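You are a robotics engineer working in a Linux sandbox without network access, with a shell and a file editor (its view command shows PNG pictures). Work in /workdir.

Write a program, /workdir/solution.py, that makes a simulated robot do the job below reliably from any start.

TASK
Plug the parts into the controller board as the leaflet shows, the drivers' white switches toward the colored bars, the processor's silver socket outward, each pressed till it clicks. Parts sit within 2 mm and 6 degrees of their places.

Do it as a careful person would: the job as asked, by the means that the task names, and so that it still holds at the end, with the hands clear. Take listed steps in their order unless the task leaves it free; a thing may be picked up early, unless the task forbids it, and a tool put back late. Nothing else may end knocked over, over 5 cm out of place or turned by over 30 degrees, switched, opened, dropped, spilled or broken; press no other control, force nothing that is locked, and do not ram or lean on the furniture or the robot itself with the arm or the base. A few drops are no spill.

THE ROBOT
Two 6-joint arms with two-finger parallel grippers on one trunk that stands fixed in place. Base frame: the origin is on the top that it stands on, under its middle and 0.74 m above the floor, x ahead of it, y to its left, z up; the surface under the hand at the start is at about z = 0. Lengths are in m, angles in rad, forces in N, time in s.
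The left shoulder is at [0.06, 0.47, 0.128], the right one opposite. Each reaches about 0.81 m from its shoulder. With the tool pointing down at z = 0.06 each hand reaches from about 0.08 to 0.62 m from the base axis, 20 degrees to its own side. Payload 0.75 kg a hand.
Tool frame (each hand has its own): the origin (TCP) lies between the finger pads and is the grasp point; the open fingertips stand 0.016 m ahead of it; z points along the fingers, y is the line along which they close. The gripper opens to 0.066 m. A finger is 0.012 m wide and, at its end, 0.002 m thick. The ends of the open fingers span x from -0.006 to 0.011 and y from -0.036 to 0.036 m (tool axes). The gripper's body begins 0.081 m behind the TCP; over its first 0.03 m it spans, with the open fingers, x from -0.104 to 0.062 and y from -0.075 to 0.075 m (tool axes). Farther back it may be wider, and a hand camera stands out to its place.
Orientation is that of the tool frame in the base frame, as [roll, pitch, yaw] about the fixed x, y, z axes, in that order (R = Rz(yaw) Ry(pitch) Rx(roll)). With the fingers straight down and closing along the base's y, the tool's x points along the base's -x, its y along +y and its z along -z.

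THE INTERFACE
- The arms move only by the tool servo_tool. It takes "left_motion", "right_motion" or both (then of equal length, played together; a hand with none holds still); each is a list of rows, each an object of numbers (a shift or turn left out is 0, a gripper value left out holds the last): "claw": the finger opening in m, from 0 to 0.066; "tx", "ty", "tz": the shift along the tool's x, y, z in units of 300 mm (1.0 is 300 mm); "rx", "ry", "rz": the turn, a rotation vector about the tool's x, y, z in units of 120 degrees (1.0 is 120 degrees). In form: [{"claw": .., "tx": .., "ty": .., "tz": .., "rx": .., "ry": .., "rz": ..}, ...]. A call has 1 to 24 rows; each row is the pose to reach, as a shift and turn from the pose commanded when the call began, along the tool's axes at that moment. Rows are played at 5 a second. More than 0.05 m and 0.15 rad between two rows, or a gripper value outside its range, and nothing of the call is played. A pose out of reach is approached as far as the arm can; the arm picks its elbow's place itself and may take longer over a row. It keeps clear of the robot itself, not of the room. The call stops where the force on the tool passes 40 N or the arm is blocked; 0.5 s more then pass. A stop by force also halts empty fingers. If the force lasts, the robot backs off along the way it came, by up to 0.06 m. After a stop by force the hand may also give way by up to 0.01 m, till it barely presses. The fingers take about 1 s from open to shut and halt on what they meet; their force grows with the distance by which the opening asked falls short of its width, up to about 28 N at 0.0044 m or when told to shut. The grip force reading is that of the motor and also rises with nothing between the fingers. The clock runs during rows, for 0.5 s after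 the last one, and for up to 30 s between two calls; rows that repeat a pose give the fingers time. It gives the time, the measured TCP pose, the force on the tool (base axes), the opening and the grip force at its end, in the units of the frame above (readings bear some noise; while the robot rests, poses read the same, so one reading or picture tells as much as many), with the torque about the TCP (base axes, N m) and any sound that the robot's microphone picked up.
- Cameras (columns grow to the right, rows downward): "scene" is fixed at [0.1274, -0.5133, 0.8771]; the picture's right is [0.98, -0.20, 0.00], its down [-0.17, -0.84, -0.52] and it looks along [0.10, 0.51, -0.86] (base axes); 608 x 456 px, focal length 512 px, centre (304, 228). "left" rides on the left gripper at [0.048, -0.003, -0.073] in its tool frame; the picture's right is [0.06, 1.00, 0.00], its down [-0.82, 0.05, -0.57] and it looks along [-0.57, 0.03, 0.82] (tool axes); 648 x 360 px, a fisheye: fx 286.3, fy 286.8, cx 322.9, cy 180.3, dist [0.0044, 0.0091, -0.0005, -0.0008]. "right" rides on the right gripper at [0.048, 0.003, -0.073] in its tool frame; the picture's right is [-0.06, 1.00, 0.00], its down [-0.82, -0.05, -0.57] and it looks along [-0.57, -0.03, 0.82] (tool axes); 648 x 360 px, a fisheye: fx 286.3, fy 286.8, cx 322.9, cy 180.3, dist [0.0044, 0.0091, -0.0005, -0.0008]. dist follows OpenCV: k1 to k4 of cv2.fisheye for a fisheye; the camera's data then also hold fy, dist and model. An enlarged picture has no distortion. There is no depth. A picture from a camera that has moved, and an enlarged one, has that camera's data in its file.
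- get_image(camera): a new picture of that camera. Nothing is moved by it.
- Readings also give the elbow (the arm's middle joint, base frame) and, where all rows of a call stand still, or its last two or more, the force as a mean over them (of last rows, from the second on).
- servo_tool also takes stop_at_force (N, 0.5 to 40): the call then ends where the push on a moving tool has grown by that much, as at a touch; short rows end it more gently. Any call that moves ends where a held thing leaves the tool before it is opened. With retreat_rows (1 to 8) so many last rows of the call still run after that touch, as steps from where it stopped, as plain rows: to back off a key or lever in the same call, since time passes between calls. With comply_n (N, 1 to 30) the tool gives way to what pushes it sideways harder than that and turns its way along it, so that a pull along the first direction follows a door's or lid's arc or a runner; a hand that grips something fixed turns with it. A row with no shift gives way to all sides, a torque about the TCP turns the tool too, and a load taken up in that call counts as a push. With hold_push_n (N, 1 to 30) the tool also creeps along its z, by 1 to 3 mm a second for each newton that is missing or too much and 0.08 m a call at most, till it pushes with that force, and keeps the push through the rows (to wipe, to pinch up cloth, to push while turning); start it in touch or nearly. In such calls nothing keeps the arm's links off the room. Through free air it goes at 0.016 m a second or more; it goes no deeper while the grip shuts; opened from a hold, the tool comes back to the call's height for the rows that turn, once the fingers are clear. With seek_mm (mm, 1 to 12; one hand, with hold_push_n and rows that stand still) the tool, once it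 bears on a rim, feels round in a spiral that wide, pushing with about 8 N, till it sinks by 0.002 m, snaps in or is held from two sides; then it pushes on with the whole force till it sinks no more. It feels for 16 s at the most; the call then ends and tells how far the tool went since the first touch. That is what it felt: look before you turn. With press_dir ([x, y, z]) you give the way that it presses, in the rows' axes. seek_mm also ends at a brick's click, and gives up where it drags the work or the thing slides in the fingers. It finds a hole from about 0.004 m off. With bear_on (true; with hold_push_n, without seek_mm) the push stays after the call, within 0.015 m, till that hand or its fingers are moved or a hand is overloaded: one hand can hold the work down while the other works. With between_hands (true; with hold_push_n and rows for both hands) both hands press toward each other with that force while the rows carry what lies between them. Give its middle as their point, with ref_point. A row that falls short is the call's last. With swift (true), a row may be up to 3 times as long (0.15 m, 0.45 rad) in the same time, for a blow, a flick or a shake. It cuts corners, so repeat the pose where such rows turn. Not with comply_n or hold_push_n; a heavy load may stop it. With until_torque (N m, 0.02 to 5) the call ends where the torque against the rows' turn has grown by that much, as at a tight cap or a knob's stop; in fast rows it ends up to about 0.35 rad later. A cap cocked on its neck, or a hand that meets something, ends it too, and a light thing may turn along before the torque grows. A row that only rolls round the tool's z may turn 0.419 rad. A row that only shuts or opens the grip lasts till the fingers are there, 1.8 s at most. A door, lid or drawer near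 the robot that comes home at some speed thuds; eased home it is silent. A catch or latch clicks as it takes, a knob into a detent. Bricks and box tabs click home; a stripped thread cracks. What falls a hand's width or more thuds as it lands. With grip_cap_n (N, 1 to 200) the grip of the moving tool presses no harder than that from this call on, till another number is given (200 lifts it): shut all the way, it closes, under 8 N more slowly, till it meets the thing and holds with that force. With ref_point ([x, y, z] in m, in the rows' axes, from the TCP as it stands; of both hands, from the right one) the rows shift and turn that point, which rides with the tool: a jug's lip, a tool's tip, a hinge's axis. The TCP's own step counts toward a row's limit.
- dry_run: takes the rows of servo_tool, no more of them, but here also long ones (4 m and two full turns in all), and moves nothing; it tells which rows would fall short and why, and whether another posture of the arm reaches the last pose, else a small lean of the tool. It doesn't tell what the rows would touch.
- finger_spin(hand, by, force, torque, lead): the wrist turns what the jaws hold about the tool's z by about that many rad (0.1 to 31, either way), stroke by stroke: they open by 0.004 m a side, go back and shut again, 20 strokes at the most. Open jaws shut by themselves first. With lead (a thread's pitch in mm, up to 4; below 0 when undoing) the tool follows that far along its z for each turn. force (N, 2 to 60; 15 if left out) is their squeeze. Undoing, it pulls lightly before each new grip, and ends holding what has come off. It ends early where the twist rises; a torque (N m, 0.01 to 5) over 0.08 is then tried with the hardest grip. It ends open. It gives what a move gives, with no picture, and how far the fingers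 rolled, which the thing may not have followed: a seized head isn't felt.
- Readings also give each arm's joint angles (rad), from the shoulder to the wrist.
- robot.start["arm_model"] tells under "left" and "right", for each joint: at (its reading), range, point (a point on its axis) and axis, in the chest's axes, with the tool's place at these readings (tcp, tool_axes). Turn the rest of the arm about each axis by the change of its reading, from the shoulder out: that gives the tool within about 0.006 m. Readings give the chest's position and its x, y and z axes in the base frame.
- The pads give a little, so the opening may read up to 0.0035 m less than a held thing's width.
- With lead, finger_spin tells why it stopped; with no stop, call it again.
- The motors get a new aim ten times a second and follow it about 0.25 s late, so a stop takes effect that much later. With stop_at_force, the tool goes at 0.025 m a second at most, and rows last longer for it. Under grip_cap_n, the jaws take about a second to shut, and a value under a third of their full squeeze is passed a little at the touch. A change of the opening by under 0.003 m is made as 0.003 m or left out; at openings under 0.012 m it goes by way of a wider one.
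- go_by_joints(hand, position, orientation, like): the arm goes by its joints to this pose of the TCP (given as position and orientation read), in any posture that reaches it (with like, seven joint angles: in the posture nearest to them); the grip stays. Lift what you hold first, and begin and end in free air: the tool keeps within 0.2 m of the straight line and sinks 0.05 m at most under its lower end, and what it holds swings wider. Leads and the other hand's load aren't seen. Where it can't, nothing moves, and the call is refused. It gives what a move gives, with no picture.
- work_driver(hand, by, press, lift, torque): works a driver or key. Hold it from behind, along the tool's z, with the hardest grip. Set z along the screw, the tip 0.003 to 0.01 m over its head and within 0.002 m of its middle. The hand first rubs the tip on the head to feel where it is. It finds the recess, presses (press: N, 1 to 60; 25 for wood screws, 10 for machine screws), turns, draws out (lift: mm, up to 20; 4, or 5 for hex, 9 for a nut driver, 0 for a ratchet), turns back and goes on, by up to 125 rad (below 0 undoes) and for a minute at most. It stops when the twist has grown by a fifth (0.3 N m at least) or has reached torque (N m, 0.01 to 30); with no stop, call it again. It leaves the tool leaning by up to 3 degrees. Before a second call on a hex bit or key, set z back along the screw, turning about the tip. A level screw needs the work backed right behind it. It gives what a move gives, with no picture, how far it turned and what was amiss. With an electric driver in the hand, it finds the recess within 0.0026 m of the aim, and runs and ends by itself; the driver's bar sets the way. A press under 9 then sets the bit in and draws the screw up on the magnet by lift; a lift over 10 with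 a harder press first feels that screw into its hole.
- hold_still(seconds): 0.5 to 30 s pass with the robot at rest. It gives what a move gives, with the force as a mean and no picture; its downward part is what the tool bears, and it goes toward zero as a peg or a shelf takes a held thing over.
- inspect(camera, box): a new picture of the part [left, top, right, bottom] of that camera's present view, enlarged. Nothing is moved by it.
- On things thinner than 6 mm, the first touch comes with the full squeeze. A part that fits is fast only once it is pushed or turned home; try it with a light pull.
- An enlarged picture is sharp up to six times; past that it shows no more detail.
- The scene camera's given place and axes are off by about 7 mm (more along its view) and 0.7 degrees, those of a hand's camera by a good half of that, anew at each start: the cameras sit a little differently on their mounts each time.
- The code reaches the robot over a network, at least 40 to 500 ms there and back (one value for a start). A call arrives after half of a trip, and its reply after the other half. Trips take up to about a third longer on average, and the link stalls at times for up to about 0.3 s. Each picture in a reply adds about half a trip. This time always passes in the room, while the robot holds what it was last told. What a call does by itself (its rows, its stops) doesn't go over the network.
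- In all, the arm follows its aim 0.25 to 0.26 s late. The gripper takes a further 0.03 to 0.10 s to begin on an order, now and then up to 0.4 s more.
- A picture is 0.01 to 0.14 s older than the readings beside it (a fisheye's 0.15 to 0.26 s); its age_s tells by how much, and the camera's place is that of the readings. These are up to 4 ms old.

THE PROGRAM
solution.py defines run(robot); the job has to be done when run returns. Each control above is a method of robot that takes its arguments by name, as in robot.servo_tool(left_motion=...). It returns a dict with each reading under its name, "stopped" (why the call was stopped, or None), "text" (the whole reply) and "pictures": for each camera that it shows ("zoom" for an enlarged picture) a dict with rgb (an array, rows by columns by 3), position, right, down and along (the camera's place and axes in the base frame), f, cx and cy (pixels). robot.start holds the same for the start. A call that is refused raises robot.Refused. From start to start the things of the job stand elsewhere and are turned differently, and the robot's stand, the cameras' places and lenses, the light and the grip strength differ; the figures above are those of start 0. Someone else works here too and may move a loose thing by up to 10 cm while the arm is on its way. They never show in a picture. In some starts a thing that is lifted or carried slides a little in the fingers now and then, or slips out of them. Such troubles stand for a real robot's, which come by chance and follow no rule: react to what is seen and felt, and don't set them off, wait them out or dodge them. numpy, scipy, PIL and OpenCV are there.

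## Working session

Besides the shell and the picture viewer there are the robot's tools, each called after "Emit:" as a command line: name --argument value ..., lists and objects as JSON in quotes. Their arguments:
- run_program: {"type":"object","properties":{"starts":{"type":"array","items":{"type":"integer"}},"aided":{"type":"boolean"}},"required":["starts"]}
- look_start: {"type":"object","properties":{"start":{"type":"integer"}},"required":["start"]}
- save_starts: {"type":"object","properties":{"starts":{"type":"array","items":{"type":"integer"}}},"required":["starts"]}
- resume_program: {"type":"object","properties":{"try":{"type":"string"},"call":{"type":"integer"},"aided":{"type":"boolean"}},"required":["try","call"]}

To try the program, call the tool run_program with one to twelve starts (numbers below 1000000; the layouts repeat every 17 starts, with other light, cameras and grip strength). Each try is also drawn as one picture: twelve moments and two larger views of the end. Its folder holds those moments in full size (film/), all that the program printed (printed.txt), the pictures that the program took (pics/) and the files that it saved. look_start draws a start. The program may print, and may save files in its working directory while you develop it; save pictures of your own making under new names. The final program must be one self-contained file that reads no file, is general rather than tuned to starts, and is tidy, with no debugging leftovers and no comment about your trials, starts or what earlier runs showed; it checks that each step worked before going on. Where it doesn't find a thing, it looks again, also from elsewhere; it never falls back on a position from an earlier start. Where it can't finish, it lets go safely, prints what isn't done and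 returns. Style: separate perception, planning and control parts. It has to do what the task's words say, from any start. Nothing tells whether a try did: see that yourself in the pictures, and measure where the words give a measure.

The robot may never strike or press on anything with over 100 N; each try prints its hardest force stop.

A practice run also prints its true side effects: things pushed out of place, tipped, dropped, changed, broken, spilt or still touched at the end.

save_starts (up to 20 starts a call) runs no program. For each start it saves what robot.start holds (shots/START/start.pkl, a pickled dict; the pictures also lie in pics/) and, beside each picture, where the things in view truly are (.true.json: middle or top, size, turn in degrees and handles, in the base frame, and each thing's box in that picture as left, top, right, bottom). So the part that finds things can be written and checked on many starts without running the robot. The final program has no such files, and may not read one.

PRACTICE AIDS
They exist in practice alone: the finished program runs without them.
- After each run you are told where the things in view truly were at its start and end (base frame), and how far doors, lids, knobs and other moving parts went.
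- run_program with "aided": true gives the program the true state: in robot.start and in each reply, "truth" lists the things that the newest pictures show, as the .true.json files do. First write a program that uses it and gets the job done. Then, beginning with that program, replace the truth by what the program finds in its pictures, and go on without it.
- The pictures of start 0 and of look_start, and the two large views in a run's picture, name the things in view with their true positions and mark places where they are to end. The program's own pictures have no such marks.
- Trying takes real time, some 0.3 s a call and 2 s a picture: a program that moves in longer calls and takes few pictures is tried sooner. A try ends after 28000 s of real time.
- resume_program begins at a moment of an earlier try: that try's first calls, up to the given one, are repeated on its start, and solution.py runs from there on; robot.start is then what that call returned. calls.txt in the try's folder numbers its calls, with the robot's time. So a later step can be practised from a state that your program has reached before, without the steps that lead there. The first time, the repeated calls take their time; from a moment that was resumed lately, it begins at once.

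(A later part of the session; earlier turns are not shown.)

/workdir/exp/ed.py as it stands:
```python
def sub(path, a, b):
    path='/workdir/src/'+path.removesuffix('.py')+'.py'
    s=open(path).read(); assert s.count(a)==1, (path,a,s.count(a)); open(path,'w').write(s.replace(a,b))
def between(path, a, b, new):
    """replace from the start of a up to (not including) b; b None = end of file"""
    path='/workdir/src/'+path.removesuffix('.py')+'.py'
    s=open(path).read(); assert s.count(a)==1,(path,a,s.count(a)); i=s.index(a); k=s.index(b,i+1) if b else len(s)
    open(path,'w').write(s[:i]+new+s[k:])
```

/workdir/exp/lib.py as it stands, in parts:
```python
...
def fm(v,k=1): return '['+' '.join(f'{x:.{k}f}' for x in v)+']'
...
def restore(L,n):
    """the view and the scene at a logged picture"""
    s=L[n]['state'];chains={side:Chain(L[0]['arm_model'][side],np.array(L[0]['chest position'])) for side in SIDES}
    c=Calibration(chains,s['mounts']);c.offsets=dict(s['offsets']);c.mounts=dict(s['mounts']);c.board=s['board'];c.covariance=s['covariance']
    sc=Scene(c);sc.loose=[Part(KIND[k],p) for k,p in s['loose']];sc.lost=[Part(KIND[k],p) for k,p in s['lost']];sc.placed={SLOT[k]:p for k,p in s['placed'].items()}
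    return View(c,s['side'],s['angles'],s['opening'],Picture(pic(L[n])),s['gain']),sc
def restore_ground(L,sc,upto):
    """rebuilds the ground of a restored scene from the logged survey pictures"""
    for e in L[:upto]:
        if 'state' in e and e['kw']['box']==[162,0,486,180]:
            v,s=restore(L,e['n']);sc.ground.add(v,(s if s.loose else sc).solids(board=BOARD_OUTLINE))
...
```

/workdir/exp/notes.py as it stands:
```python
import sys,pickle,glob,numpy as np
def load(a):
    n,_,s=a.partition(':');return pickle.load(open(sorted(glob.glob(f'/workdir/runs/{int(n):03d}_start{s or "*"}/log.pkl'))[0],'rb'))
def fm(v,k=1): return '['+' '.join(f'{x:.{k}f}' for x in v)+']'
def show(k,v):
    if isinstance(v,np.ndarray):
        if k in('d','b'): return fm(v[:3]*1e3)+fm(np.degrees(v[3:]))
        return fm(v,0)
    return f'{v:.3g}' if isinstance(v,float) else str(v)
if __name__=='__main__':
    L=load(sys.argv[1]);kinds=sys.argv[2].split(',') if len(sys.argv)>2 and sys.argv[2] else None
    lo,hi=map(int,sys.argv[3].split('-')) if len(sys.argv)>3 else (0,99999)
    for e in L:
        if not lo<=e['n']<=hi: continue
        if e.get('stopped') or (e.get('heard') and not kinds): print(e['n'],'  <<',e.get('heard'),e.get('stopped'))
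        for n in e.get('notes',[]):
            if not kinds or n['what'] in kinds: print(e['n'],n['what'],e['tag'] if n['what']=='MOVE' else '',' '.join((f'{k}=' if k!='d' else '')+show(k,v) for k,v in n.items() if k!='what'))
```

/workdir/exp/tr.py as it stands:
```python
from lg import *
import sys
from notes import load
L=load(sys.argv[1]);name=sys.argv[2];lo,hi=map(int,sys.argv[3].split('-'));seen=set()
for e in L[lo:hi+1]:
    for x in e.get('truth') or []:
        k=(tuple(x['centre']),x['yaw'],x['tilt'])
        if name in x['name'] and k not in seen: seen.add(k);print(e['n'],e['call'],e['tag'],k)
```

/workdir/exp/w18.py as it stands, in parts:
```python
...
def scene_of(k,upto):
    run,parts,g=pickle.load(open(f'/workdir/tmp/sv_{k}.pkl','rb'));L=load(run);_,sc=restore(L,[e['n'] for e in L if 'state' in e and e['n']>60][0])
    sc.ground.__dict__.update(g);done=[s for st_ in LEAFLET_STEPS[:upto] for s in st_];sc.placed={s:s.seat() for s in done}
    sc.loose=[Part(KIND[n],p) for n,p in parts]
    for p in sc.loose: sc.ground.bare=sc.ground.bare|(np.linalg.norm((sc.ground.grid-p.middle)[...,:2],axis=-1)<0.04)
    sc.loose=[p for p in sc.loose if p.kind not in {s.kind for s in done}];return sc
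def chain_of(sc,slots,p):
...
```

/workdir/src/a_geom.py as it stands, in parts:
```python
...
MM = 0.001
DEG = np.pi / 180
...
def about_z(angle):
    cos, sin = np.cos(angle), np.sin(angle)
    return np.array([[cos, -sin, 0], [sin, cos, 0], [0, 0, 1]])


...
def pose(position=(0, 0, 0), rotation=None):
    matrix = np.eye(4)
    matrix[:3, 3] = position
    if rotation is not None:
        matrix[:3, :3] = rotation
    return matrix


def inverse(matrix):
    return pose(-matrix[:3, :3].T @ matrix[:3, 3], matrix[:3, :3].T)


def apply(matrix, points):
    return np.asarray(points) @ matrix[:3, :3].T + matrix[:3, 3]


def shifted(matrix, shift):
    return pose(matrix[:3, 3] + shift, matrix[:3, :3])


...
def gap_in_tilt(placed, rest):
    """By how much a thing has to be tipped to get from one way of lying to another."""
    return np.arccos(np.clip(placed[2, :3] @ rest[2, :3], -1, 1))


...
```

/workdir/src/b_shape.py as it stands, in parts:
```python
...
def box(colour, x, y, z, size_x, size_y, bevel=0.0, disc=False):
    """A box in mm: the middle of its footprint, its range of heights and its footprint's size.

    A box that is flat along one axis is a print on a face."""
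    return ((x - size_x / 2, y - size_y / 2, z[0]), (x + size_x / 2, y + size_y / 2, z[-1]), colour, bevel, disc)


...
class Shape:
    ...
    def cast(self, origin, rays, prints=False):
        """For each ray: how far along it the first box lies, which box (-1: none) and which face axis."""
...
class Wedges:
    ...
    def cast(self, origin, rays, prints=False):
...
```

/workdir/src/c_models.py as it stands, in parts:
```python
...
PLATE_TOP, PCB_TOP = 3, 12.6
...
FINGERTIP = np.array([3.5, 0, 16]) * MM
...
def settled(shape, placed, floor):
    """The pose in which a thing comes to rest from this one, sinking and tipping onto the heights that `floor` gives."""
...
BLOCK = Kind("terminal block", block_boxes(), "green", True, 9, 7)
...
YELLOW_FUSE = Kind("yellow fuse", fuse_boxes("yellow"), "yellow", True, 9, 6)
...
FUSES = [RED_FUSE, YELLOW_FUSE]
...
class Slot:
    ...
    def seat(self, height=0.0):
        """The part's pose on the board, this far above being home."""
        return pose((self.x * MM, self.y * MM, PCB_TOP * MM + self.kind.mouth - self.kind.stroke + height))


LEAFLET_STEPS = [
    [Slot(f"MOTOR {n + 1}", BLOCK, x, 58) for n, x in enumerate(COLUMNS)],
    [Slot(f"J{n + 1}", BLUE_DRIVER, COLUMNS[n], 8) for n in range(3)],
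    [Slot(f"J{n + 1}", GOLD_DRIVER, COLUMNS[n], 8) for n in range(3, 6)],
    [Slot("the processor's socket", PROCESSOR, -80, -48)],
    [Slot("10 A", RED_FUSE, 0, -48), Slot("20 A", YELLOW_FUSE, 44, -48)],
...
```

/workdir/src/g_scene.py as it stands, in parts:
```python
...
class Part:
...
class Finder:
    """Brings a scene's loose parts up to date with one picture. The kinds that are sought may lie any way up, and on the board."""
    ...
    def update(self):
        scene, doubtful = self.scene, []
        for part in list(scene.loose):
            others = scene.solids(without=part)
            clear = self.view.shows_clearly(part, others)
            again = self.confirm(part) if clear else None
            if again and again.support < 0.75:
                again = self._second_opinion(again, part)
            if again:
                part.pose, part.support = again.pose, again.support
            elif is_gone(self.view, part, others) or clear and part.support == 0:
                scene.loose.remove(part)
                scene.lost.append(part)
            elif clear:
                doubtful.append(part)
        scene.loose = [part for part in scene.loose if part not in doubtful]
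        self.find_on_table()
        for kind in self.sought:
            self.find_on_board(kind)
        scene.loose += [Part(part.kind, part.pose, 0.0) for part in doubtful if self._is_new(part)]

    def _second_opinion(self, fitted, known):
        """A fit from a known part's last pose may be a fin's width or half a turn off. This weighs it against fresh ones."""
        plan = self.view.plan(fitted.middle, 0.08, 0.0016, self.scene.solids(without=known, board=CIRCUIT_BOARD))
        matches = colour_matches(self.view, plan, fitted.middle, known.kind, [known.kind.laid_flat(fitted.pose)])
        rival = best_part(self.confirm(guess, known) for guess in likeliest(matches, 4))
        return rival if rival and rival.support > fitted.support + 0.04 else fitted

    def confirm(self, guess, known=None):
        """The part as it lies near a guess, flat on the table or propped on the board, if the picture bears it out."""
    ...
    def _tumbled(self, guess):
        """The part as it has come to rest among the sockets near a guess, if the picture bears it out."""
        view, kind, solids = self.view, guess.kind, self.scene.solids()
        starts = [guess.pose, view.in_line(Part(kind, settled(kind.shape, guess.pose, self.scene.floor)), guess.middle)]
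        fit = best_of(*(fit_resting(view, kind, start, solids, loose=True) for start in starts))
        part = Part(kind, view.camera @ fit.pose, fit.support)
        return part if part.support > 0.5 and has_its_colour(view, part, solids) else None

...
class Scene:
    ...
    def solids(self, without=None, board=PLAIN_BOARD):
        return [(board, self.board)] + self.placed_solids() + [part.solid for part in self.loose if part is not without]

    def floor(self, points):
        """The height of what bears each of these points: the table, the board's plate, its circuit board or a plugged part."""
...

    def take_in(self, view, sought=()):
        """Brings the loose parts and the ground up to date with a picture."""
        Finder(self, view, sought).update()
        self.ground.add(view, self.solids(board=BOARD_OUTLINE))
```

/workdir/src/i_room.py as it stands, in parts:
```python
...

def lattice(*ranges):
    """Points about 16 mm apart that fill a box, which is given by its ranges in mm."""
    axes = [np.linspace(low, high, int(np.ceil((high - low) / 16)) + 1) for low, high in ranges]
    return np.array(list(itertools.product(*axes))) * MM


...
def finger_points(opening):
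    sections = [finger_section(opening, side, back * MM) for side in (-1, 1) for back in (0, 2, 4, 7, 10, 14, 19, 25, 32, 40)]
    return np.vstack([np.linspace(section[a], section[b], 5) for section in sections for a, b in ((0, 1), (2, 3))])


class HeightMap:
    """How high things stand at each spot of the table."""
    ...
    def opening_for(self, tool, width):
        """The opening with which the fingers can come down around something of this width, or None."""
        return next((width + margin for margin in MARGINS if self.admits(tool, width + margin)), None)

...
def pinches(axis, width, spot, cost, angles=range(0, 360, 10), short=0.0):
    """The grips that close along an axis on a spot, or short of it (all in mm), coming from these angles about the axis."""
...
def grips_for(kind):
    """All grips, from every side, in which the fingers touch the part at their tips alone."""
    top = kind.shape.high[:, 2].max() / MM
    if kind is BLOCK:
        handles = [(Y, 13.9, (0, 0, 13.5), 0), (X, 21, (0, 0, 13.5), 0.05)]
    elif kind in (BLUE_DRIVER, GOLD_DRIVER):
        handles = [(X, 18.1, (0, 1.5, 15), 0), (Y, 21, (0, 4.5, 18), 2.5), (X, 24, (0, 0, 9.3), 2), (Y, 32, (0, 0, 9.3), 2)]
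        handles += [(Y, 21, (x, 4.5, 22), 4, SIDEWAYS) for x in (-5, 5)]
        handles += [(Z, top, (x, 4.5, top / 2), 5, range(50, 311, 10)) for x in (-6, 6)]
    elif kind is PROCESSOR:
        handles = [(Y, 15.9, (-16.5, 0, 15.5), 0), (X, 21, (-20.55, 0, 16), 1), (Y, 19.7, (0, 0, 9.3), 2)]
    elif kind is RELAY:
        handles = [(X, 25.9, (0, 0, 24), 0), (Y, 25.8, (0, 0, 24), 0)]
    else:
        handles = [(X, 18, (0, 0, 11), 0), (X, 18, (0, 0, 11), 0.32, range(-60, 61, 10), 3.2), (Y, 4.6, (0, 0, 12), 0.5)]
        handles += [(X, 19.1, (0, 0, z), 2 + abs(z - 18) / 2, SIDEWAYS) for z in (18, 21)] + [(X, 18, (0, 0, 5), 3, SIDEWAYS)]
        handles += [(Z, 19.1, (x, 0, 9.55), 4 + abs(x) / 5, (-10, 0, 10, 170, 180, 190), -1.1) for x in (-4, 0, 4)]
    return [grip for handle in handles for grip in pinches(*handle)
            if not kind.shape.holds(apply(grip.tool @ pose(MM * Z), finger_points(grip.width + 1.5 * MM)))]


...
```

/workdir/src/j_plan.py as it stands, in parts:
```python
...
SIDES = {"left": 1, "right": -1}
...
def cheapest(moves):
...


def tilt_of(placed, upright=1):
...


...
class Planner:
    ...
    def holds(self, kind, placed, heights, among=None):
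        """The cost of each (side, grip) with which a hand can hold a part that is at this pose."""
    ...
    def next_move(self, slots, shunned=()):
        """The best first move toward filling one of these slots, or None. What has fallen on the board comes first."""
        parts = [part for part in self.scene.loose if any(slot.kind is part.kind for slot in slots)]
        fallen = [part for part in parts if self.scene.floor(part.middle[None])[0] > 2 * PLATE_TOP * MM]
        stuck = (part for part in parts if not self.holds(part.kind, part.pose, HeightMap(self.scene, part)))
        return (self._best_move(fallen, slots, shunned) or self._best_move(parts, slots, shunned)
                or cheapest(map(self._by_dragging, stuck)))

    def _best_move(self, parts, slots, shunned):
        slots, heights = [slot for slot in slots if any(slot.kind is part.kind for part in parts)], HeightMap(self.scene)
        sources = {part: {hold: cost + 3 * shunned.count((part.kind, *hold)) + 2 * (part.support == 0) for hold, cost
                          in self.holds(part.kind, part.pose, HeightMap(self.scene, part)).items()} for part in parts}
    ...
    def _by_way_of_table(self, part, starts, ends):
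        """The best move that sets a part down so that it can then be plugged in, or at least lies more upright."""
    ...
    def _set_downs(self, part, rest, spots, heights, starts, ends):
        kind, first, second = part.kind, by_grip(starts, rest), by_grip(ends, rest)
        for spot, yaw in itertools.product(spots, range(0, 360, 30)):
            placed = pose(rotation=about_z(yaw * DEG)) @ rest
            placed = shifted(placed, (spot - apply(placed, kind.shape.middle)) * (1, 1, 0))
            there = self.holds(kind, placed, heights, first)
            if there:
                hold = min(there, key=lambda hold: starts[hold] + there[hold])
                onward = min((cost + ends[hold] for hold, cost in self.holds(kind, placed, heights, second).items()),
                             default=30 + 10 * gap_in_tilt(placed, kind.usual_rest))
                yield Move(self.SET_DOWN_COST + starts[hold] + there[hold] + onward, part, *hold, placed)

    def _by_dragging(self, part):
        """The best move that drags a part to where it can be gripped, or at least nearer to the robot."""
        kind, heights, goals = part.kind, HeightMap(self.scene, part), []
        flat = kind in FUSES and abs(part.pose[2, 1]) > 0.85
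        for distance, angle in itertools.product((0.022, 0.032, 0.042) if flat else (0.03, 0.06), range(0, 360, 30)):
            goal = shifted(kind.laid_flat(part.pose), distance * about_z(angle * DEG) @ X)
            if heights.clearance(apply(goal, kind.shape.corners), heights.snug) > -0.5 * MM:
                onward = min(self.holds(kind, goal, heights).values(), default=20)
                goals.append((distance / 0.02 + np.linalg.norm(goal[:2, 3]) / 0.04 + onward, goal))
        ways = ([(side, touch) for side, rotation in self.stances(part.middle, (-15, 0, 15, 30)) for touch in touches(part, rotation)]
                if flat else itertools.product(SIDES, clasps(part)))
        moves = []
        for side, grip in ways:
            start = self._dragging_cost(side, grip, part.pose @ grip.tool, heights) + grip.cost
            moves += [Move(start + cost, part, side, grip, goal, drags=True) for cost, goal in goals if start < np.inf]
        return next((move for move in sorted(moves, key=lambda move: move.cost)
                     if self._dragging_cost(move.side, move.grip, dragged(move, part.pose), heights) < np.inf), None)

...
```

```bash
cd /workdir/exp; cat > y7.py <<'E'
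# parts dropped on the board: is there a plan?
from w18 import *
import collections
rng=np.random.default_rng(int(sys.argv[1]));C=collections.Counter();N=collections.Counter();T=[];bad=[]
for k in map(int,sys.argv[2].split(',')):
  for step,slots in enumerate(LEAFLET_STEPS):
    sc=scene_of(k,step);base=[p for p in sc.loose if not any(s.kind is p.kind for s in slots)];done=dict(sc.placed)
    for t in range(int(sys.argv[3])*len(slots)):
        slot=slots[rng.integers(len(slots))];kind=slot.kind
        sc.placed=dict(done);sc.placed.update({s:s.seat() for s in slots if s is not slot and rng.random()<0.5})
        xy=np.array([slot.x,slot.y])+rng.normal(0,35,2);xy=np.clip(xy,(-128,-73),(128,73))
        rest=kind.rests[rng.integers(len(kind.rests))] if rng.random()<0.7 else kind.usual_rest
        placed=pose(0.05*Z,about_z(rng.uniform(0,6.28)))@rest;placed=shifted(placed,(apply(sc.board,np.r_[xy,0]*MM)-apply(placed,kind.shape.middle))*(1,1,0))
        for _ in range(2): placed=settled(kind.shape,placed,sc.floor)
        p=Part(kind,placed);sc.loose=base+[p];mid=apply(inverse(sc.board),p.middle);t0=time.time();H=HeightMap(sc,p)
        free=sum(bool(H.opening_for(p.pose@g.tool,g.width)) for g in grips_for(p.kind) if tilt_of(p.pose@g.tool,-1)<62*DEG)
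        first=Planner(sc).next_move([slot]);r=chain_of(sc,[slot],p);N[kind.name]+=1
        if isinstance(r[-1],str) or r[0]<0: C[kind.name]+=1;print(k,kind.name,fm(mid*1e3,0),'up',fm(placed[2,:3],2),'free',free,r,flush=True)
print({k:(C[k],N[k]) for k in N})
E
ls ../tmp/sv_*; (time python y7.py 1 0,1,2 3) 2>&1 | tail -40 > ../tmp/o1 & python y7.py 2 3,4,5 3 | tail -40 > ../tmp/o2; wait; cat ../tmp/o1 ../tmp/o2
```

```text
../tmp/sv_0.pkl
../tmp/sv_1.pkl
../tmp/sv_10.pkl
../tmp/sv_11.pkl
../tmp/sv_12.pkl
../tmp/sv_13.pkl
../tmp/sv_14.pkl
../tmp/sv_15.pkl
../tmp/sv_16.pkl
../tmp/sv_2.pkl
../tmp/sv_4.pkl
../tmp/sv_5.pkl
../tmp/sv_6.pkl
../tmp/sv_7.pkl
../tmp/sv_8.pkl
../tmp/sv_9.pkl
0 terminal block [-39 73 31] up [-0.66 -0.68 0.32] free 17 ['NONE']
0 terminal block [-111 42 26] up [0.08 0.05 -1.00] free 30 ['NONE']
0 terminal block [-18 59 32] up [0.00 0.00 1.00] free 43 ['NONE']
0 terminal block [70 41 26] up [0.21 0.06 -0.98] free 17 ['NONE']
0 terminal block [72 72 28] up [-0.14 -0.99 0.02] free 17 ['NONE']
0 terminal block [-104 58 32] up [-0.00 0.00 -1.00] free 41 ['NONE']
0 terminal block [113 74 28] up [-0.00 -1.00 0.03] free 18 ['NONE']
0 blue driver [-90 17 32] up [0.00 0.81 -0.59] free 42 ['NONE']
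0 gold driver [16 15 31] up [0.96 -0.20 -0.21] free 47 ['NONE']
0 gold driver [-5 38 28] up [0.00 -1.00 -0.08] free 0 ['NONE']
0 gold driver [10 25 29] up [0.05 0.98 -0.17] free 36 ['NONE']
0 processor [-101 -54 37] up [0.48 -0.16 0.86] free 65 ['NONE']
0 processor [-75 -58 31] up [0.00 -0.99 -0.14] free 7 ['NONE']
0 relay [120 -65 31] up [0.00 -0.04 1.00] free 44 ['NONE']
1 terminal block [-47 73 24] up [-0.51 0.86 0.00] free 10 ['NONE']
1 terminal block [80 73 23] up [1.00 0.00 0.00] free 0 [-18, 14, 11]
1 terminal block [-113 52 32] up [0.98 -0.04 -0.21] free 21 ['NONE']
1 terminal block [69 67 32] up [-0.99 0.14 -0.02] free 17 ['NONE']
1 blue driver [-39 40 28] up [0.02 0.94 -0.35] free 0 ['NONE']
1 yellow fuse [62 -16 23] up [-0.02 0.48 -0.88] free 0 ['NONE']
2 terminal block [95 74 33] up [0.98 -0.20 0.02] free 13 ['NONE']
2 terminal block [-128 54 20] up [0.00 1.00 0.00] free 0 [-15, 11]
2 terminal block [-67 74 31] up [0.89 0.46 -0.05] free 15 ['NONE']
2 terminal block [-73 61 32] up [1.00 0.00 0.00] free 19 ['NONE']
2 gold driver [18 -5 27] up [0.42 0.00 0.91] free 79 ['NONE']
2 processor [-82 -33 33] up [0.01 0.01 1.00] free 57 ['NONE']
2 yellow fuse [76 -25 15] up [-0.00 1.00 0.03] free 0 ['NONE']
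2 red fuse [-21 -17 22] up [0.00 0.59 -0.81] free 0 ['NONE']
2 relay [76 -65 35] up [-0.62 -0.00 -0.79] free 30 ['NONE']
{'terminal block': (15, 54), 'blue driver': (2, 27), 'gold driver': (4, 27), 'processor': (3, 9), 'red fuse': (1, 8), 'yellow fuse': (2, 10), 'relay': (2, 9)}

real	3m30.556s
user	3m26.751s
sys	0m1.419sTraceback (most recent call last):
  File "/workdir/exp/y7.py", line 7, in <module>
    sc=scene_of(k,step);base=[p for p in sc.loose if not any(s.kind is p.kind for s in slots)];done=dict(sc.placed)
  File "/workdir/exp/w18.py", line 6, in scene_of
    run,parts,g=pickle.load(open(f'/workdir/tmp/sv_{k}.pkl','rb'));L=load(run);_,sc=restore(L,[e['n'] for e in L if 'state' in e and e['n']>60][0])
                            ~~~~^^^^^^^^^^^^^^^^^^^^^^^^^^^^^^^^^
FileNotFoundError: [Errno 2] No such file or directory: '/workdir/tmp/sv_3.pkl'
```

```bash
cd /workdir/exp; cat > /tmp/x.py <<'E'
from ed import *
sub('j_plan','''        return (self._best_move(fallen, slots, shunned) or self._best_move(parts, slots, shunned)
                or cheapest(map(self._by_dragging, stuck)))

    def _best_move(self, parts, slots, shunned):
        slots, heights = [slot for slot in slots if any(slot.kind is part.kind for part in parts)], HeightMap(self.scene)
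''','''        return (cheapest(self._best_move([part], slots, shunned, HeightMap(self.scene, part)) for part in fallen)
                or self._best_move(parts, slots, shunned, HeightMap(self.scene)) or cheapest(map(self._by_dragging, stuck)))

    def _best_move(self, parts, slots, shunned, heights):
        slots = [slot for slot in slots if any(slot.kind is part.kind for part in parts)]
''')
E
PYTHONPATH=.:$PYTHONPATH python /tmp/x.py; (python y7.py 1 0,1,2 3) 2>&1 | tail -40 > ../tmp/o1 & python y7.py 2 4,5,6 3 | tail -40 > ../tmp/o2; wait; cat ../tmp/o1 ../tmp/o2
```

```text
0 gold driver [-5 38 28] up [0.00 -1.00 -0.08] free 0 ['NONE']
1 terminal block [80 73 23] up [1.00 0.00 0.00] free 0 [-18, 14, 11]
1 blue driver [-39 40 28] up [0.02 0.94 -0.35] free 0 ['NONE']
1 yellow fuse [62 -16 23] up [-0.02 0.48 -0.88] free 0 ['NONE']
2 terminal block [-128 54 20] up [0.00 1.00 0.00] free 0 [-15, 11]
2 yellow fuse [76 -25 15] up [-0.00 1.00 0.03] free 0 ['NONE']
2 red fuse [-21 -17 22] up [0.00 0.59 -0.81] free 0 ['NONE']
{'terminal block': (2, 54), 'blue driver': (1, 27), 'gold driver': (1, 27), 'processor': (0, 9), 'red fuse': (1, 8), 'yellow fuse': (2, 10), 'relay': (0, 9)}
4 terminal block [-92 72 23] up [0.27 -0.92 -0.28] free 4 [-18, 20, 14, 0]
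4 yellow fuse [-12 -44 24] up [0.85 0.08 0.52] free 5 [-9, 16, 12]
5 gold driver [-4 30 31] up [0.35 -0.82 0.46] free 0 ['NONE']
5 processor [-69 -26 31] up [0.24 -0.87 0.43] free 0 ['NONE']
5 yellow fuse [61 -24 15] up [0.00 1.00 0.03] free 0 ['NONE']
6 yellow fuse [-13 -25 22] up [-0.00 0.00 -1.00] free 10 [50, 50, 50, 50, 50, 'LOOP']
{'terminal block': (1, 54), 'blue driver': (0, 27), 'gold driver': (1, 27), 'processor': (1, 9), 'yellow fuse': (3, 13), 'red fuse': (0, 5), 'relay': (0, 9)}
```

```bash
cd /workdir/exp; cat > /tmp/x.py <<'E'
from ed import *
sub('g_scene','''            again = self.confirm(part) if clear else None
            if again and again.support < 0.75:
                again = self._second_opinion(again, part)
''','''            again = self._seen_again(part) if clear else None
''')
sub('g_scene','''    def _second_opinion(self, fitted, known):
        """A fit from a known part's last pose may be a fin's width or half a turn off. This weighs it against fresh ones."""
        plan''','''    def _seen_again(self, known):
        """A fit from a known part's last pose may be a fin's width or half a turn off, so a poor one is weighed against fresh ones."""
        if self.scene.is_on_board(known):
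            return self._tumbled(known)
        fitted = self.confirm(known)
        if not fitted or fitted.support > 0.75:
            return fitted
        plan''')
sub('g_scene','''        view, kind, solids = self.view, guess.kind, self.scene.solids()
        starts = [guess.pose, view''','''        view, kind, solids = self.view, guess.kind, self.scene.solids(without=guess)
        starts = [guess.pose, view''')
sub('g_scene','''    def take_in(self, view''','''    def is_on_board(self, part):
        return self.floor(part.middle[None])[0] > 2 * PLATE_TOP * MM

    def take_in(self, view''')
sub('j_plan','''        fallen = [part for part in parts if self.scene.floor(part.middle[None])[0] > 2 * PLATE_TOP * MM]
        stuck = (part for part in parts if not self.holds(part.kind, part.pose, HeightMap(self.scene, part)))
        return (cheapest(self._best_move([part], slots, shunned, HeightMap(self.scene, part)) for part in fallen)
                or self._best_move(parts, slots, shunned, HeightMap(self.scene)) or cheapest(map(self._by_dragging, stuck)))
''','''        fallen = [part for part in parts if self.scene.is_on_board(part)]
        stuck = (part for part in parts if part not in fallen and not self.holds(part.kind, part.pose, HeightMap(self.scene, part)))
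        return (cheapest(self._best_move([part], slots, shunned, HeightMap(self.scene, part)) for part in fallen)
                or cheapest(map(self._by_any_grip, fallen))
                or self._best_move(parts, slots, shunned, HeightMap(self.scene))
                or cheapest(map(self._by_dragging, stuck)))
''')
sub('j_plan','''    def _by_dragging(self, part):''','''    def _by_any_grip(self, part):
        """The best move that lifts a part out of a tight place by whatever the fingers can get at, and sets it down."""
        starts = self.holds(part.kind, part.pose, HeightMap(self.scene, part), dict.fromkeys(offhand_grips(part), SIDES))
        return self._by_way_of_table(part, starts, {})

    def _by_dragging(self, part):''')
sub('i_room','''    return [grip for handle in handles for grip in pinches(*handle)
            if not kind.shape.holds(apply(grip.tool @ pose(MM * Z), finger_points(grip.width + 1.5 * MM)))]
''','''    return [grip for handle in handles for grip in pinches(*handle) if is_by_tips(kind, grip)]


def is_by_tips(kind, grip):
    return not kind.shape.holds(apply(grip.tool @ pose(MM * Z), finger_points(grip.width + 1.5 * MM)))


def offhand_grips(part):
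    """Grips from above on any two opposite faces of a part, the dearer the farther they are from its middle."""
    shape = part.kind.shape
    for axis in (axis for axis in (X, Y, Z) if abs(part.pose[2, :3] @ axis) < 0.6):
        spots = np.unique(lattice(*(shape.bounds.T / MM + (3, -3)), spacing=4) * (1 - axis), axis=0)
        near, far = (shape.cast(way * axis, spots - way * axis)[0] for way in (1, -1))
        for spot, width, middle in zip(spots, 2 - near - far, far - near) if near.min() < 2 else ():
            spot = spot + middle / 2 * axis
            cost = np.linalg.norm(spot - shape.mass_centre) / (3 * MM)
            for grip in pinches(axis, width / MM, spot / MM, cost, range(0, 360, 15)) if 4 * MM < width < 0.05 else ():
                if (part.pose @ grip.tool)[2, 2] < -0.6 and is_by_tips(part.kind, grip):
                    yield grip
''')
sub('i_room','''def lattice(*ranges):
    """Points about 16 mm apart that fill a box, which is given by its ranges in mm."""
    axes = [np.linspace(low, high, int(np.ceil((high - low) / 16)) + 1) for low, high in ranges]''','''def lattice(*ranges, spacing=16):
    """Points that fill a box. Its ranges and their spacing are given in mm."""
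    axes = [np.linspace(low, high, int(np.ceil((high - low) / spacing)) + 1) for low, high in ranges]''')
sub('i_room','''        near, far = (shape.cast(way * axis, spots - way * axis)[0] for way in (1, -1))
        for spot, width, middle in zip(spots, 2 - near - far, far - near) if near.min() < 2 else ():
            spot = spot + middle / 2 * axis
            cost = np.linalg.norm(spot - shape.mass_centre) / (3 * MM)
            for grip in pinches(axis, width / MM, spot / MM, cost, range(0, 360, 15)) if 4 * MM < width < 0.05 else ():
                if (part.pose @ grip.tool)[2, 2] < -0.6 and is_by_tips(part.kind, grip):
                    yield grip
''','''        faces = [way * (1 - np.minimum(shape.cast(way * axis, spots - way * axis)[0], 2)) for way in (1, -1)]
        for spot, width in zip(spots + np.outer(np.mean(faces, axis=0), axis), faces[0] - faces[1]):
            cost = np.linalg.norm(spot - shape.mass_centre) / (3 * MM)
            grips = pinches(axis, width / MM, spot / MM, cost, range(0, 360, 15)) if 4 * MM < width < 50 * MM else []
            yield from (grip for grip in grips if (part.pose @ grip.tool)[2, 2] < -0.6 and is_by_tips(part.kind, grip))
''')
E
PYTHONPATH=.:$PYTHONPATH python /tmp/x.py; sed -i 's/if isinstance(r\[-1\],str) or r\[0\]<0: C\[kind.name\]+=1;print(k,kind.name,fm(mid\*1e3,0),.up.,fm(placed\[2,:3\],2),.free.,free,r,flush=True)/C[kind.name]+=isinstance(r[-1],str)\n        if isinstance(r[-1],str) or first.grip not in grips_for(kind): print(k,kind.name,fm(mid*1e3,0),"up",fm(placed[2,:3],2),"free",free,r,first and (round(first.grip.width*1e3,1),fm(apply(first.grip.tool,FINGERTIP)*1e3,0),round(tilt_of(placed@first.grip.tool,-1)\/DEG)),"%.0fs"%(time.time()-t0),flush=True)/' y7.py; (python y7.py 1 0,1,2 3) 2>&1 | tail -40 > ../tmp/o1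 & python y7.py 2 4,5,6 3 2>&1| tail -40 > ../tmp/o2; wait; cat ../tmp/o1 ../tmp/o2
```

```text
0 gold driver [-5 38 28] up [0.00 -1.00 -0.08] free 0 [50, 0] (np.float64(12.1), '[0 -14 13]', 50) 2s
1 terminal block [80 73 23] up [1.00 0.00 0.00] free 0 [50, 15, 11] (np.float64(21.7), '[2 -2 11]', 0) 4s
1 blue driver [-39 40 28] up [0.02 0.94 -0.35] free 0 [56, 9, 1] (np.float64(24.0), '[0 10 10]', 10) 3s
1 yellow fuse [62 -16 23] up [-0.02 0.48 -0.88] free 0 [61, 26, 11] (np.float64(4.6), '[8 0 10]', 42) 3s
2 terminal block [-128 54 20] up [0.00 1.00 0.00] free 0 [45, 1] (np.float64(21.0), '[0 2 16]', 45) 2s
2 yellow fuse [76 -25 15] up [-0.00 1.00 0.03] free 0 [34, 18, 11] (np.float64(12.5), '[0 1 13]', 2) 2s
2 red fuse [-21 -17 22] up [0.00 0.59 -0.81] free 0 [58, 49, 26, 11] (np.float64(4.6), '[8 0 10]', 39) 3s
{'terminal block': (0, 54), 'blue driver': (0, 27), 'gold driver': (0, 27), 'processor': (0, 9), 'red fuse': (0, 8), 'yellow fuse': (0, 10), 'relay': (0, 9)}
4 terminal block [-92 72 23] up [0.27 -0.92 -0.28] free 4 [51, 18, 12] (np.float64(21.7), '[-2 -2 11]', 16) 4s
4 yellow fuse [-12 -44 24] up [0.85 0.08 0.52] free 5 [52, 16, 12] (np.float64(12.5), '[0 1 13]', 32) 3s
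5 gold driver [-4 30 31] up [0.35 -0.82 0.46] free 0 [43, 0] (np.float64(18.1), '[0 -2 16]', 36) 2s
5 processor [-69 -26 31] up [0.24 -0.87 0.43] free 0 [54, 18, 1] (np.float64(15.0), '[-14 0 16]', 29) 4s
5 yellow fuse [61 -24 15] up [0.00 1.00 0.03] free 0 [36, 15, 11] (np.float64(12.5), '[-4 1 13]', 15) 2s
6 yellow fuse [-13 -25 22] up [-0.00 0.00 -1.00] free 10 [50, 50, 50, 50, 50, 'LOOP'] (4.6, '[0 0 12]', 0) 2s
{'terminal block': (0, 54), 'blue driver': (0, 27), 'gold driver': (0, 27), 'processor': (0, 9), 'yellow fuse': (1, 13), 'red fuse': (0, 5), 'relay': (0, 9)}
```

```bash
cd /workdir/exp; cat > y8.py <<'E'
from w18 import *
sc=scene_of(6,4);K=YELLOW_FUSE;base=[p for p in sc.loose if p.kind not in FUSES]
for r in K.rests: print(fm(r[2,:3],2),end=' ')
print()
for r in K.rests:
  for yaw in (0,50,100):
    p=Part(K,pose((0.17,0.0,0),about_z(yaw*DEG))@r);sc.loose=base+[p];P=Planner(sc)
    h=P.holds(K,p.pose,HeightMap(sc,p));print(fm(r[2,:3],2),len(h),sorted({(round(g.width*1e3,1),round(tilt_of(p.pose@g.tool,-1)/DEG)) for s,g in h})[:12],chain_of(sc,[SLOT['20 A']],p))
E
python y8.py
```

```text
[0.00 1.00 0.03] [-0.00 0.00 -1.00] [1.00 0.00 0.05] 
[0.00 1.00 0.03] 0 [] [-5, 14, 11]
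[0.00 1.00 0.03] 28 [(18.0, 2), (18.0, 8), (18.0, 12), (18.0, 18), (18.0, 22)] [14, 11]
[0.00 1.00 0.03] 20 [(19.1, 2), (19.1, 10)] [18, 11]
[-0.00 0.00 -1.00] 18 [(4.6, 0), (4.6, 10), (4.6, 20), (18.0, 0), (18.0, 10), (18.0, 20), (18.0, 30)] [50, 27, 12]
[-0.00 0.00 -1.00] 45 [(4.6, 0), (4.6, 10), (4.6, 20), (4.6, 30), (18.0, 0), (18.0, 10), (18.0, 20), (18.0, 30)] [49, 49, 49, 49, 49, 'LOOP']
[-0.00 0.00 -1.00] 12 [(4.6, 0), (4.6, 10), (4.6, 20), (4.6, 30)] [50, 27, 12]
[1.00 0.00 0.05] 14 [(4.6, 3), (4.6, 7), (4.6, 13), (4.6, 17), (4.6, 23)] [15, 11]
[1.00 0.00 0.05] 22 [(4.6, 3), (4.6, 7), (4.6, 13), (4.6, 17), (4.6, 27), (4.6, 37)] [12]
[1.00 0.00 0.05] 15 [(4.6, 3), (4.6, 7), (4.6, 13), (4.6, 17), (4.6, 23), (4.6, 33)] [15, 11]
```

```bash
cd /workdir/exp; cat > /tmp/x.py <<'E'
from ed import *
sub('j_plan','default=30 + 10 * gap_in_tilt(placed, kind.usual_rest))','default=25 + 8 * gap_in_tilt(placed, kind.usual_rest) + 5 * tilt_of(placed))')
E
PYTHONPATH=.:$PYTHONPATH python /tmp/x.py; python y8.py | cut -c1-20,100-; (python y7.py 3 7,8,9 3) 2>&1 | grep -E "NONE|LOOP|{|Error" > ../tmp/o1 & python y7.py 4 10,11,12 3 2>&1| grep -E "NONE|LOOP|{|Error" > ../tmp/o2; wait; cat ../tmp/o1 ../tmp/o2
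```

```text
[0.00 1.00 0.03] [-0
[0.00 1.00 0.03] 0 [
[0.00 1.00 0.03] 28 
[0.00 1.00 0.03] 20 
[-0.00 0.00 -1.00] 1)] [57, 27, 12]
[-0.00 0.00 -1.00] 4, (18.0, 30)] [57, 57, 57, 57, 57, 'LOOP']
[-0.00 0.00 -1.00] 1
[1.00 0.00 0.05] 14 
[1.00 0.00 0.05] 22 
[1.00 0.00 0.05] 15 
7 processor [-101 -41 27] up [-0.00 0.76 -0.65] free 0 ['NONE'] None 1s
{'terminal block': (0, 54), 'blue driver': (0, 27), 'gold driver': (0, 27), 'processor': (1, 9), 'yellow fuse': (0, 9), 'red fuse': (0, 9), 'relay': (0, 9)}
12 yellow fuse [45 -34 22] up [-0.00 0.00 -1.00] free 15 [59, 57, 57, 57, 57, 'LOOP'] (4.6, '[0 0 12]', 0) 3s
12 yellow fuse [25 42 22] up [1.00 0.00 0.05] free 0 ['NONE'] None 1s
{'terminal block': (0, 54), 'blue driver': (0, 27), 'gold driver': (0, 27), 'processor': (0, 9), 'yellow fuse': (2, 11), 'red fuse': (0, 7), 'relay': (0, 9)}
```

```bash
cd /workdir/exp; cat > /tmp/x.py <<'E'
from ed import *
sub('j_plan','default=25 + 8 * gap_in_tilt(placed, kind.usual_rest) + 5 * tilt_of(placed))','default=30 + 10 * gap_in_tilt(placed, kind.usual_rest))')
E
PYTHONPATH=.:$PYTHONPATH python /tmp/x.py
cat > y9.py <<'E'
from lib import *
from notes import load
import time
L=load('031:452')
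for n in (94,184,188,191,193):
    while 'state' not in L[n]: n+=1
    v,sc=restore(L,n);restore_ground(L,sc,60);p=[p for p in sc.loose if p.kind is BLOCK and p.middle[0]>0.4][0]
    t=time.time();m=Planner(sc).next_move([s for s in LEAFLET_STEPS[0] if s not in sc.placed])
    print(n,m and (m.part is p,round(m.cost),m.side,m.slot and m.slot.name,round(m.grip.width*1e3,1),fm(apply(m.grip.tool,FINGERTIP)*1e3,0),round(tilt_of(m.part.pose@m.grip.tool,-1)/DEG)),'%.1fs'%(time.time()-t))
    if n>100:
        Finder(sc,v,[BLOCK]).update();print('   ',[(fm(p.middle*1e3),round(tilt_of(p.pose)/DEG),round(p.support,2)) for p in sc.loose if p.kind is BLOCK])
for n in (65,67,70):
    v,sc=restore(L,n);Finder(sc,v,[BLOCK]).update();print(n,[(fm(p.middle*1e3),round(tilt_of(p.pose)/DEG),round(p.support,2)) for p in sc.loose if p.kind is BLOCK and p.middle[0]>0.4])
E
python y9.py; python w3.py 031 | grep -v search | head -70
```

```text
94 (True, 50, 'left', None, np.float64(21.0), '[0 2 13]', 2) 2.2s
184 (True, 50, 'left', None, np.float64(21.7), '[-2 2 11]', 2) 1.5s
    [('[420.8 157.4 21.7]', 92, 1.0)]
188 (True, 50, 'left', None, np.float64(21.7), '[-2 2 11]', 2) 1.9s
    [('[421.3 157.4 19.8]', 90, 0.65)]
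191 (True, 50, 'left', None, np.float64(21.7), '[-2 2 11]', 2) 1.6s
    [('[421.5 157.9 19.7]', 91, 0.66)]
193 None 0.4s
    [('[423.7 162.0 9.9]', 90, 1.0)]
65 []
67 []
70 [('[420.5 157.5 21.6]', 93, 0.85)]
031:448 moves 21 table 2 press 1 maxF 25
031:449 moves 23 table 3 press 1 maxF 23
031:450 moves 24 table 4 press 1 maxF 21
031:451 moves 25 table 3 press 3 maxF 21
      189 press terminal block
      388 blue driver later 0.75[2.5 0.1 -0.2][-0.8 8.9 0.7]
      399 press blue driver
031:452 moves 16 table 0 press 1 maxF 22
031:453 moves 20 table 2 press 1 maxF 22
031:454 moves 26 table 4 press 1 maxF 21
      381 STOP stopped in row 3 (right hand): the held 
031:455 moves 24 table 3 press 1 maxF 22
      502 red fuse first 0.81[2.2 0.4 2.9][-0.8 10.9 -0.2]
      506 red fuse later 0.84[3.9 -0.1 1.0][0.1 13.0 -0.3]
      527 STOP stopped in row 4 (left hand): the held t
      527 heard thud
      545 yellow fuse first 0.67[-2.1 -1.1 5.4][1.0 -0.5 -3.1]
```

```bash
cd /workdir/exp; python notes.py 031:455 MOVE,MISHAP,DROP,pick,atgrip,drag,setdown,held,look,dab,push 485-560 | cut -c1-130 | head -50; python tr.py 031:455 "red fuse" 485-520 | head -20
```

```text
490 MOVE the processor's socket kind=red fuse side=left at=[297 110 5] w=18 tilt=50
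492 pick  kind=red fuse sup=0.839 [0.5 -0.4 -0.3][0.1 0.4 -0.3]
499 atgrip  [-0.2 0.2 0.1][0.4 0.2 -0.6] bias=[0 5 7 3 -2 -5] w=18.1
502 held  sup=0.811 [2.2 0.4 2.9][-0.8 10.9 -0.2]
502 look  [-0.1 5.2 14.0][11.1 -1.1 -0.5]
506 held  sup=0.844 [3.9 -0.1 1.0][0.1 13.0 -0.3]
506 look  [-0.3 4.4 5.8][13.1 -0.1 0.3]
507 dab  [0.0 0.4 -0.5][11.9 -0.3 0.7] f=[-1 4 5]
509 push  n=8 [0.3 0.0 -3.1][0.3 0.0 -0.3] f=[2 -0 6] click=False
510 push  n=14 [-0.2 -0.7 -6.5][-0.4 0.0 -0.0] f=[3 -6 12] click=True
514 MOVE 10 A kind=yellow fuse side=left at=[472 115 5] w=19.1 tilt=8.33
518 pick  kind=yellow fuse sup=0.916 [0.2 0.2 -0.1][0.2 -0.4 0.4]
526 atgrip  [1.0 -0.5 0.9][-0.1 -0.1 0.0] bias=[1 9 7 -1 -3 -0] w=18.1
527   << thud stopped in row 4 (left hand): the held thing left the tool; the commanded pose is now the measured one
527 MISHAP  text=the yellow fuse slipped out of the fingers
533 MOVE table kind=yellow fuse side=left at=[477 114 5] w=19.1 tilt=8.33
537 pick  kind=yellow fuse sup=0.9 [0.0 -0.3 0.2][0.1 -0.4 0.3]
543 atgrip  [0.4 0.6 0.3][0.0 0.0 0.3] bias=[1 -1 -4 -1 4 2] w=18.1
545 held  sup=0.671 [-2.1 -1.1 5.4][1.0 -0.5 -3.1]
549 setdown  [-0.0 -1.6 0.4][-0.1 0.2 0.0]
550 MOVE table kind=yellow fuse side=left at=[172 42 2] w=18 tilt=50
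553 pick  kind=yellow fuse sup=0.958 [-3.2 -0.9 -0.2][0.3 -0.4 0.6]
559 atgrip  [-1.3 0.7 0.0][-0.4 -0.1 -0.3] bias=[-0 3 3 -7 -1 2] w=18.1
485 servo_tool the processor's socket ((0.298, 0.113, 0.005), 93.0, 90)
499 servo_tool 10 A ((0.298, 0.114, 0.005), 92.0, 90)
500 servo_tool 10 A ((0.324, 0.091, 0.071), -19.0, 44)
501 servo_tool 10 A ((0.341, 0.061, 0.046), -89.0, 20)
503 servo_tool 10 A ((0.337, 0.061, 0.04), -89.0, 9)
504 servo_tool 10 A ((0.338, 0.061, 0.037), -89.0, 9)
505 servo_tool 10 A ((0.339, 0.061, 0.036), -89.0, 9)
507 servo_tool 10 A ((0.335, 0.061, 0.03), -88.0, 10)
508 servo_tool 10 A ((0.337, 0.06, 0.028), -89.0, 4)
509 servo_tool 10 A ((0.337, 0.06, 0.028), -90.0, 3)
510 servo_tool 10 A ((0.337, 0.06, 0.025), -90.0, 2)
511 servo_tool 10 A ((0.337, 0.061, 0.024), -90.0, 3)
512 servo_tool 10 A ((0.337, 0.061, 0.025), -90.0, 1)
```

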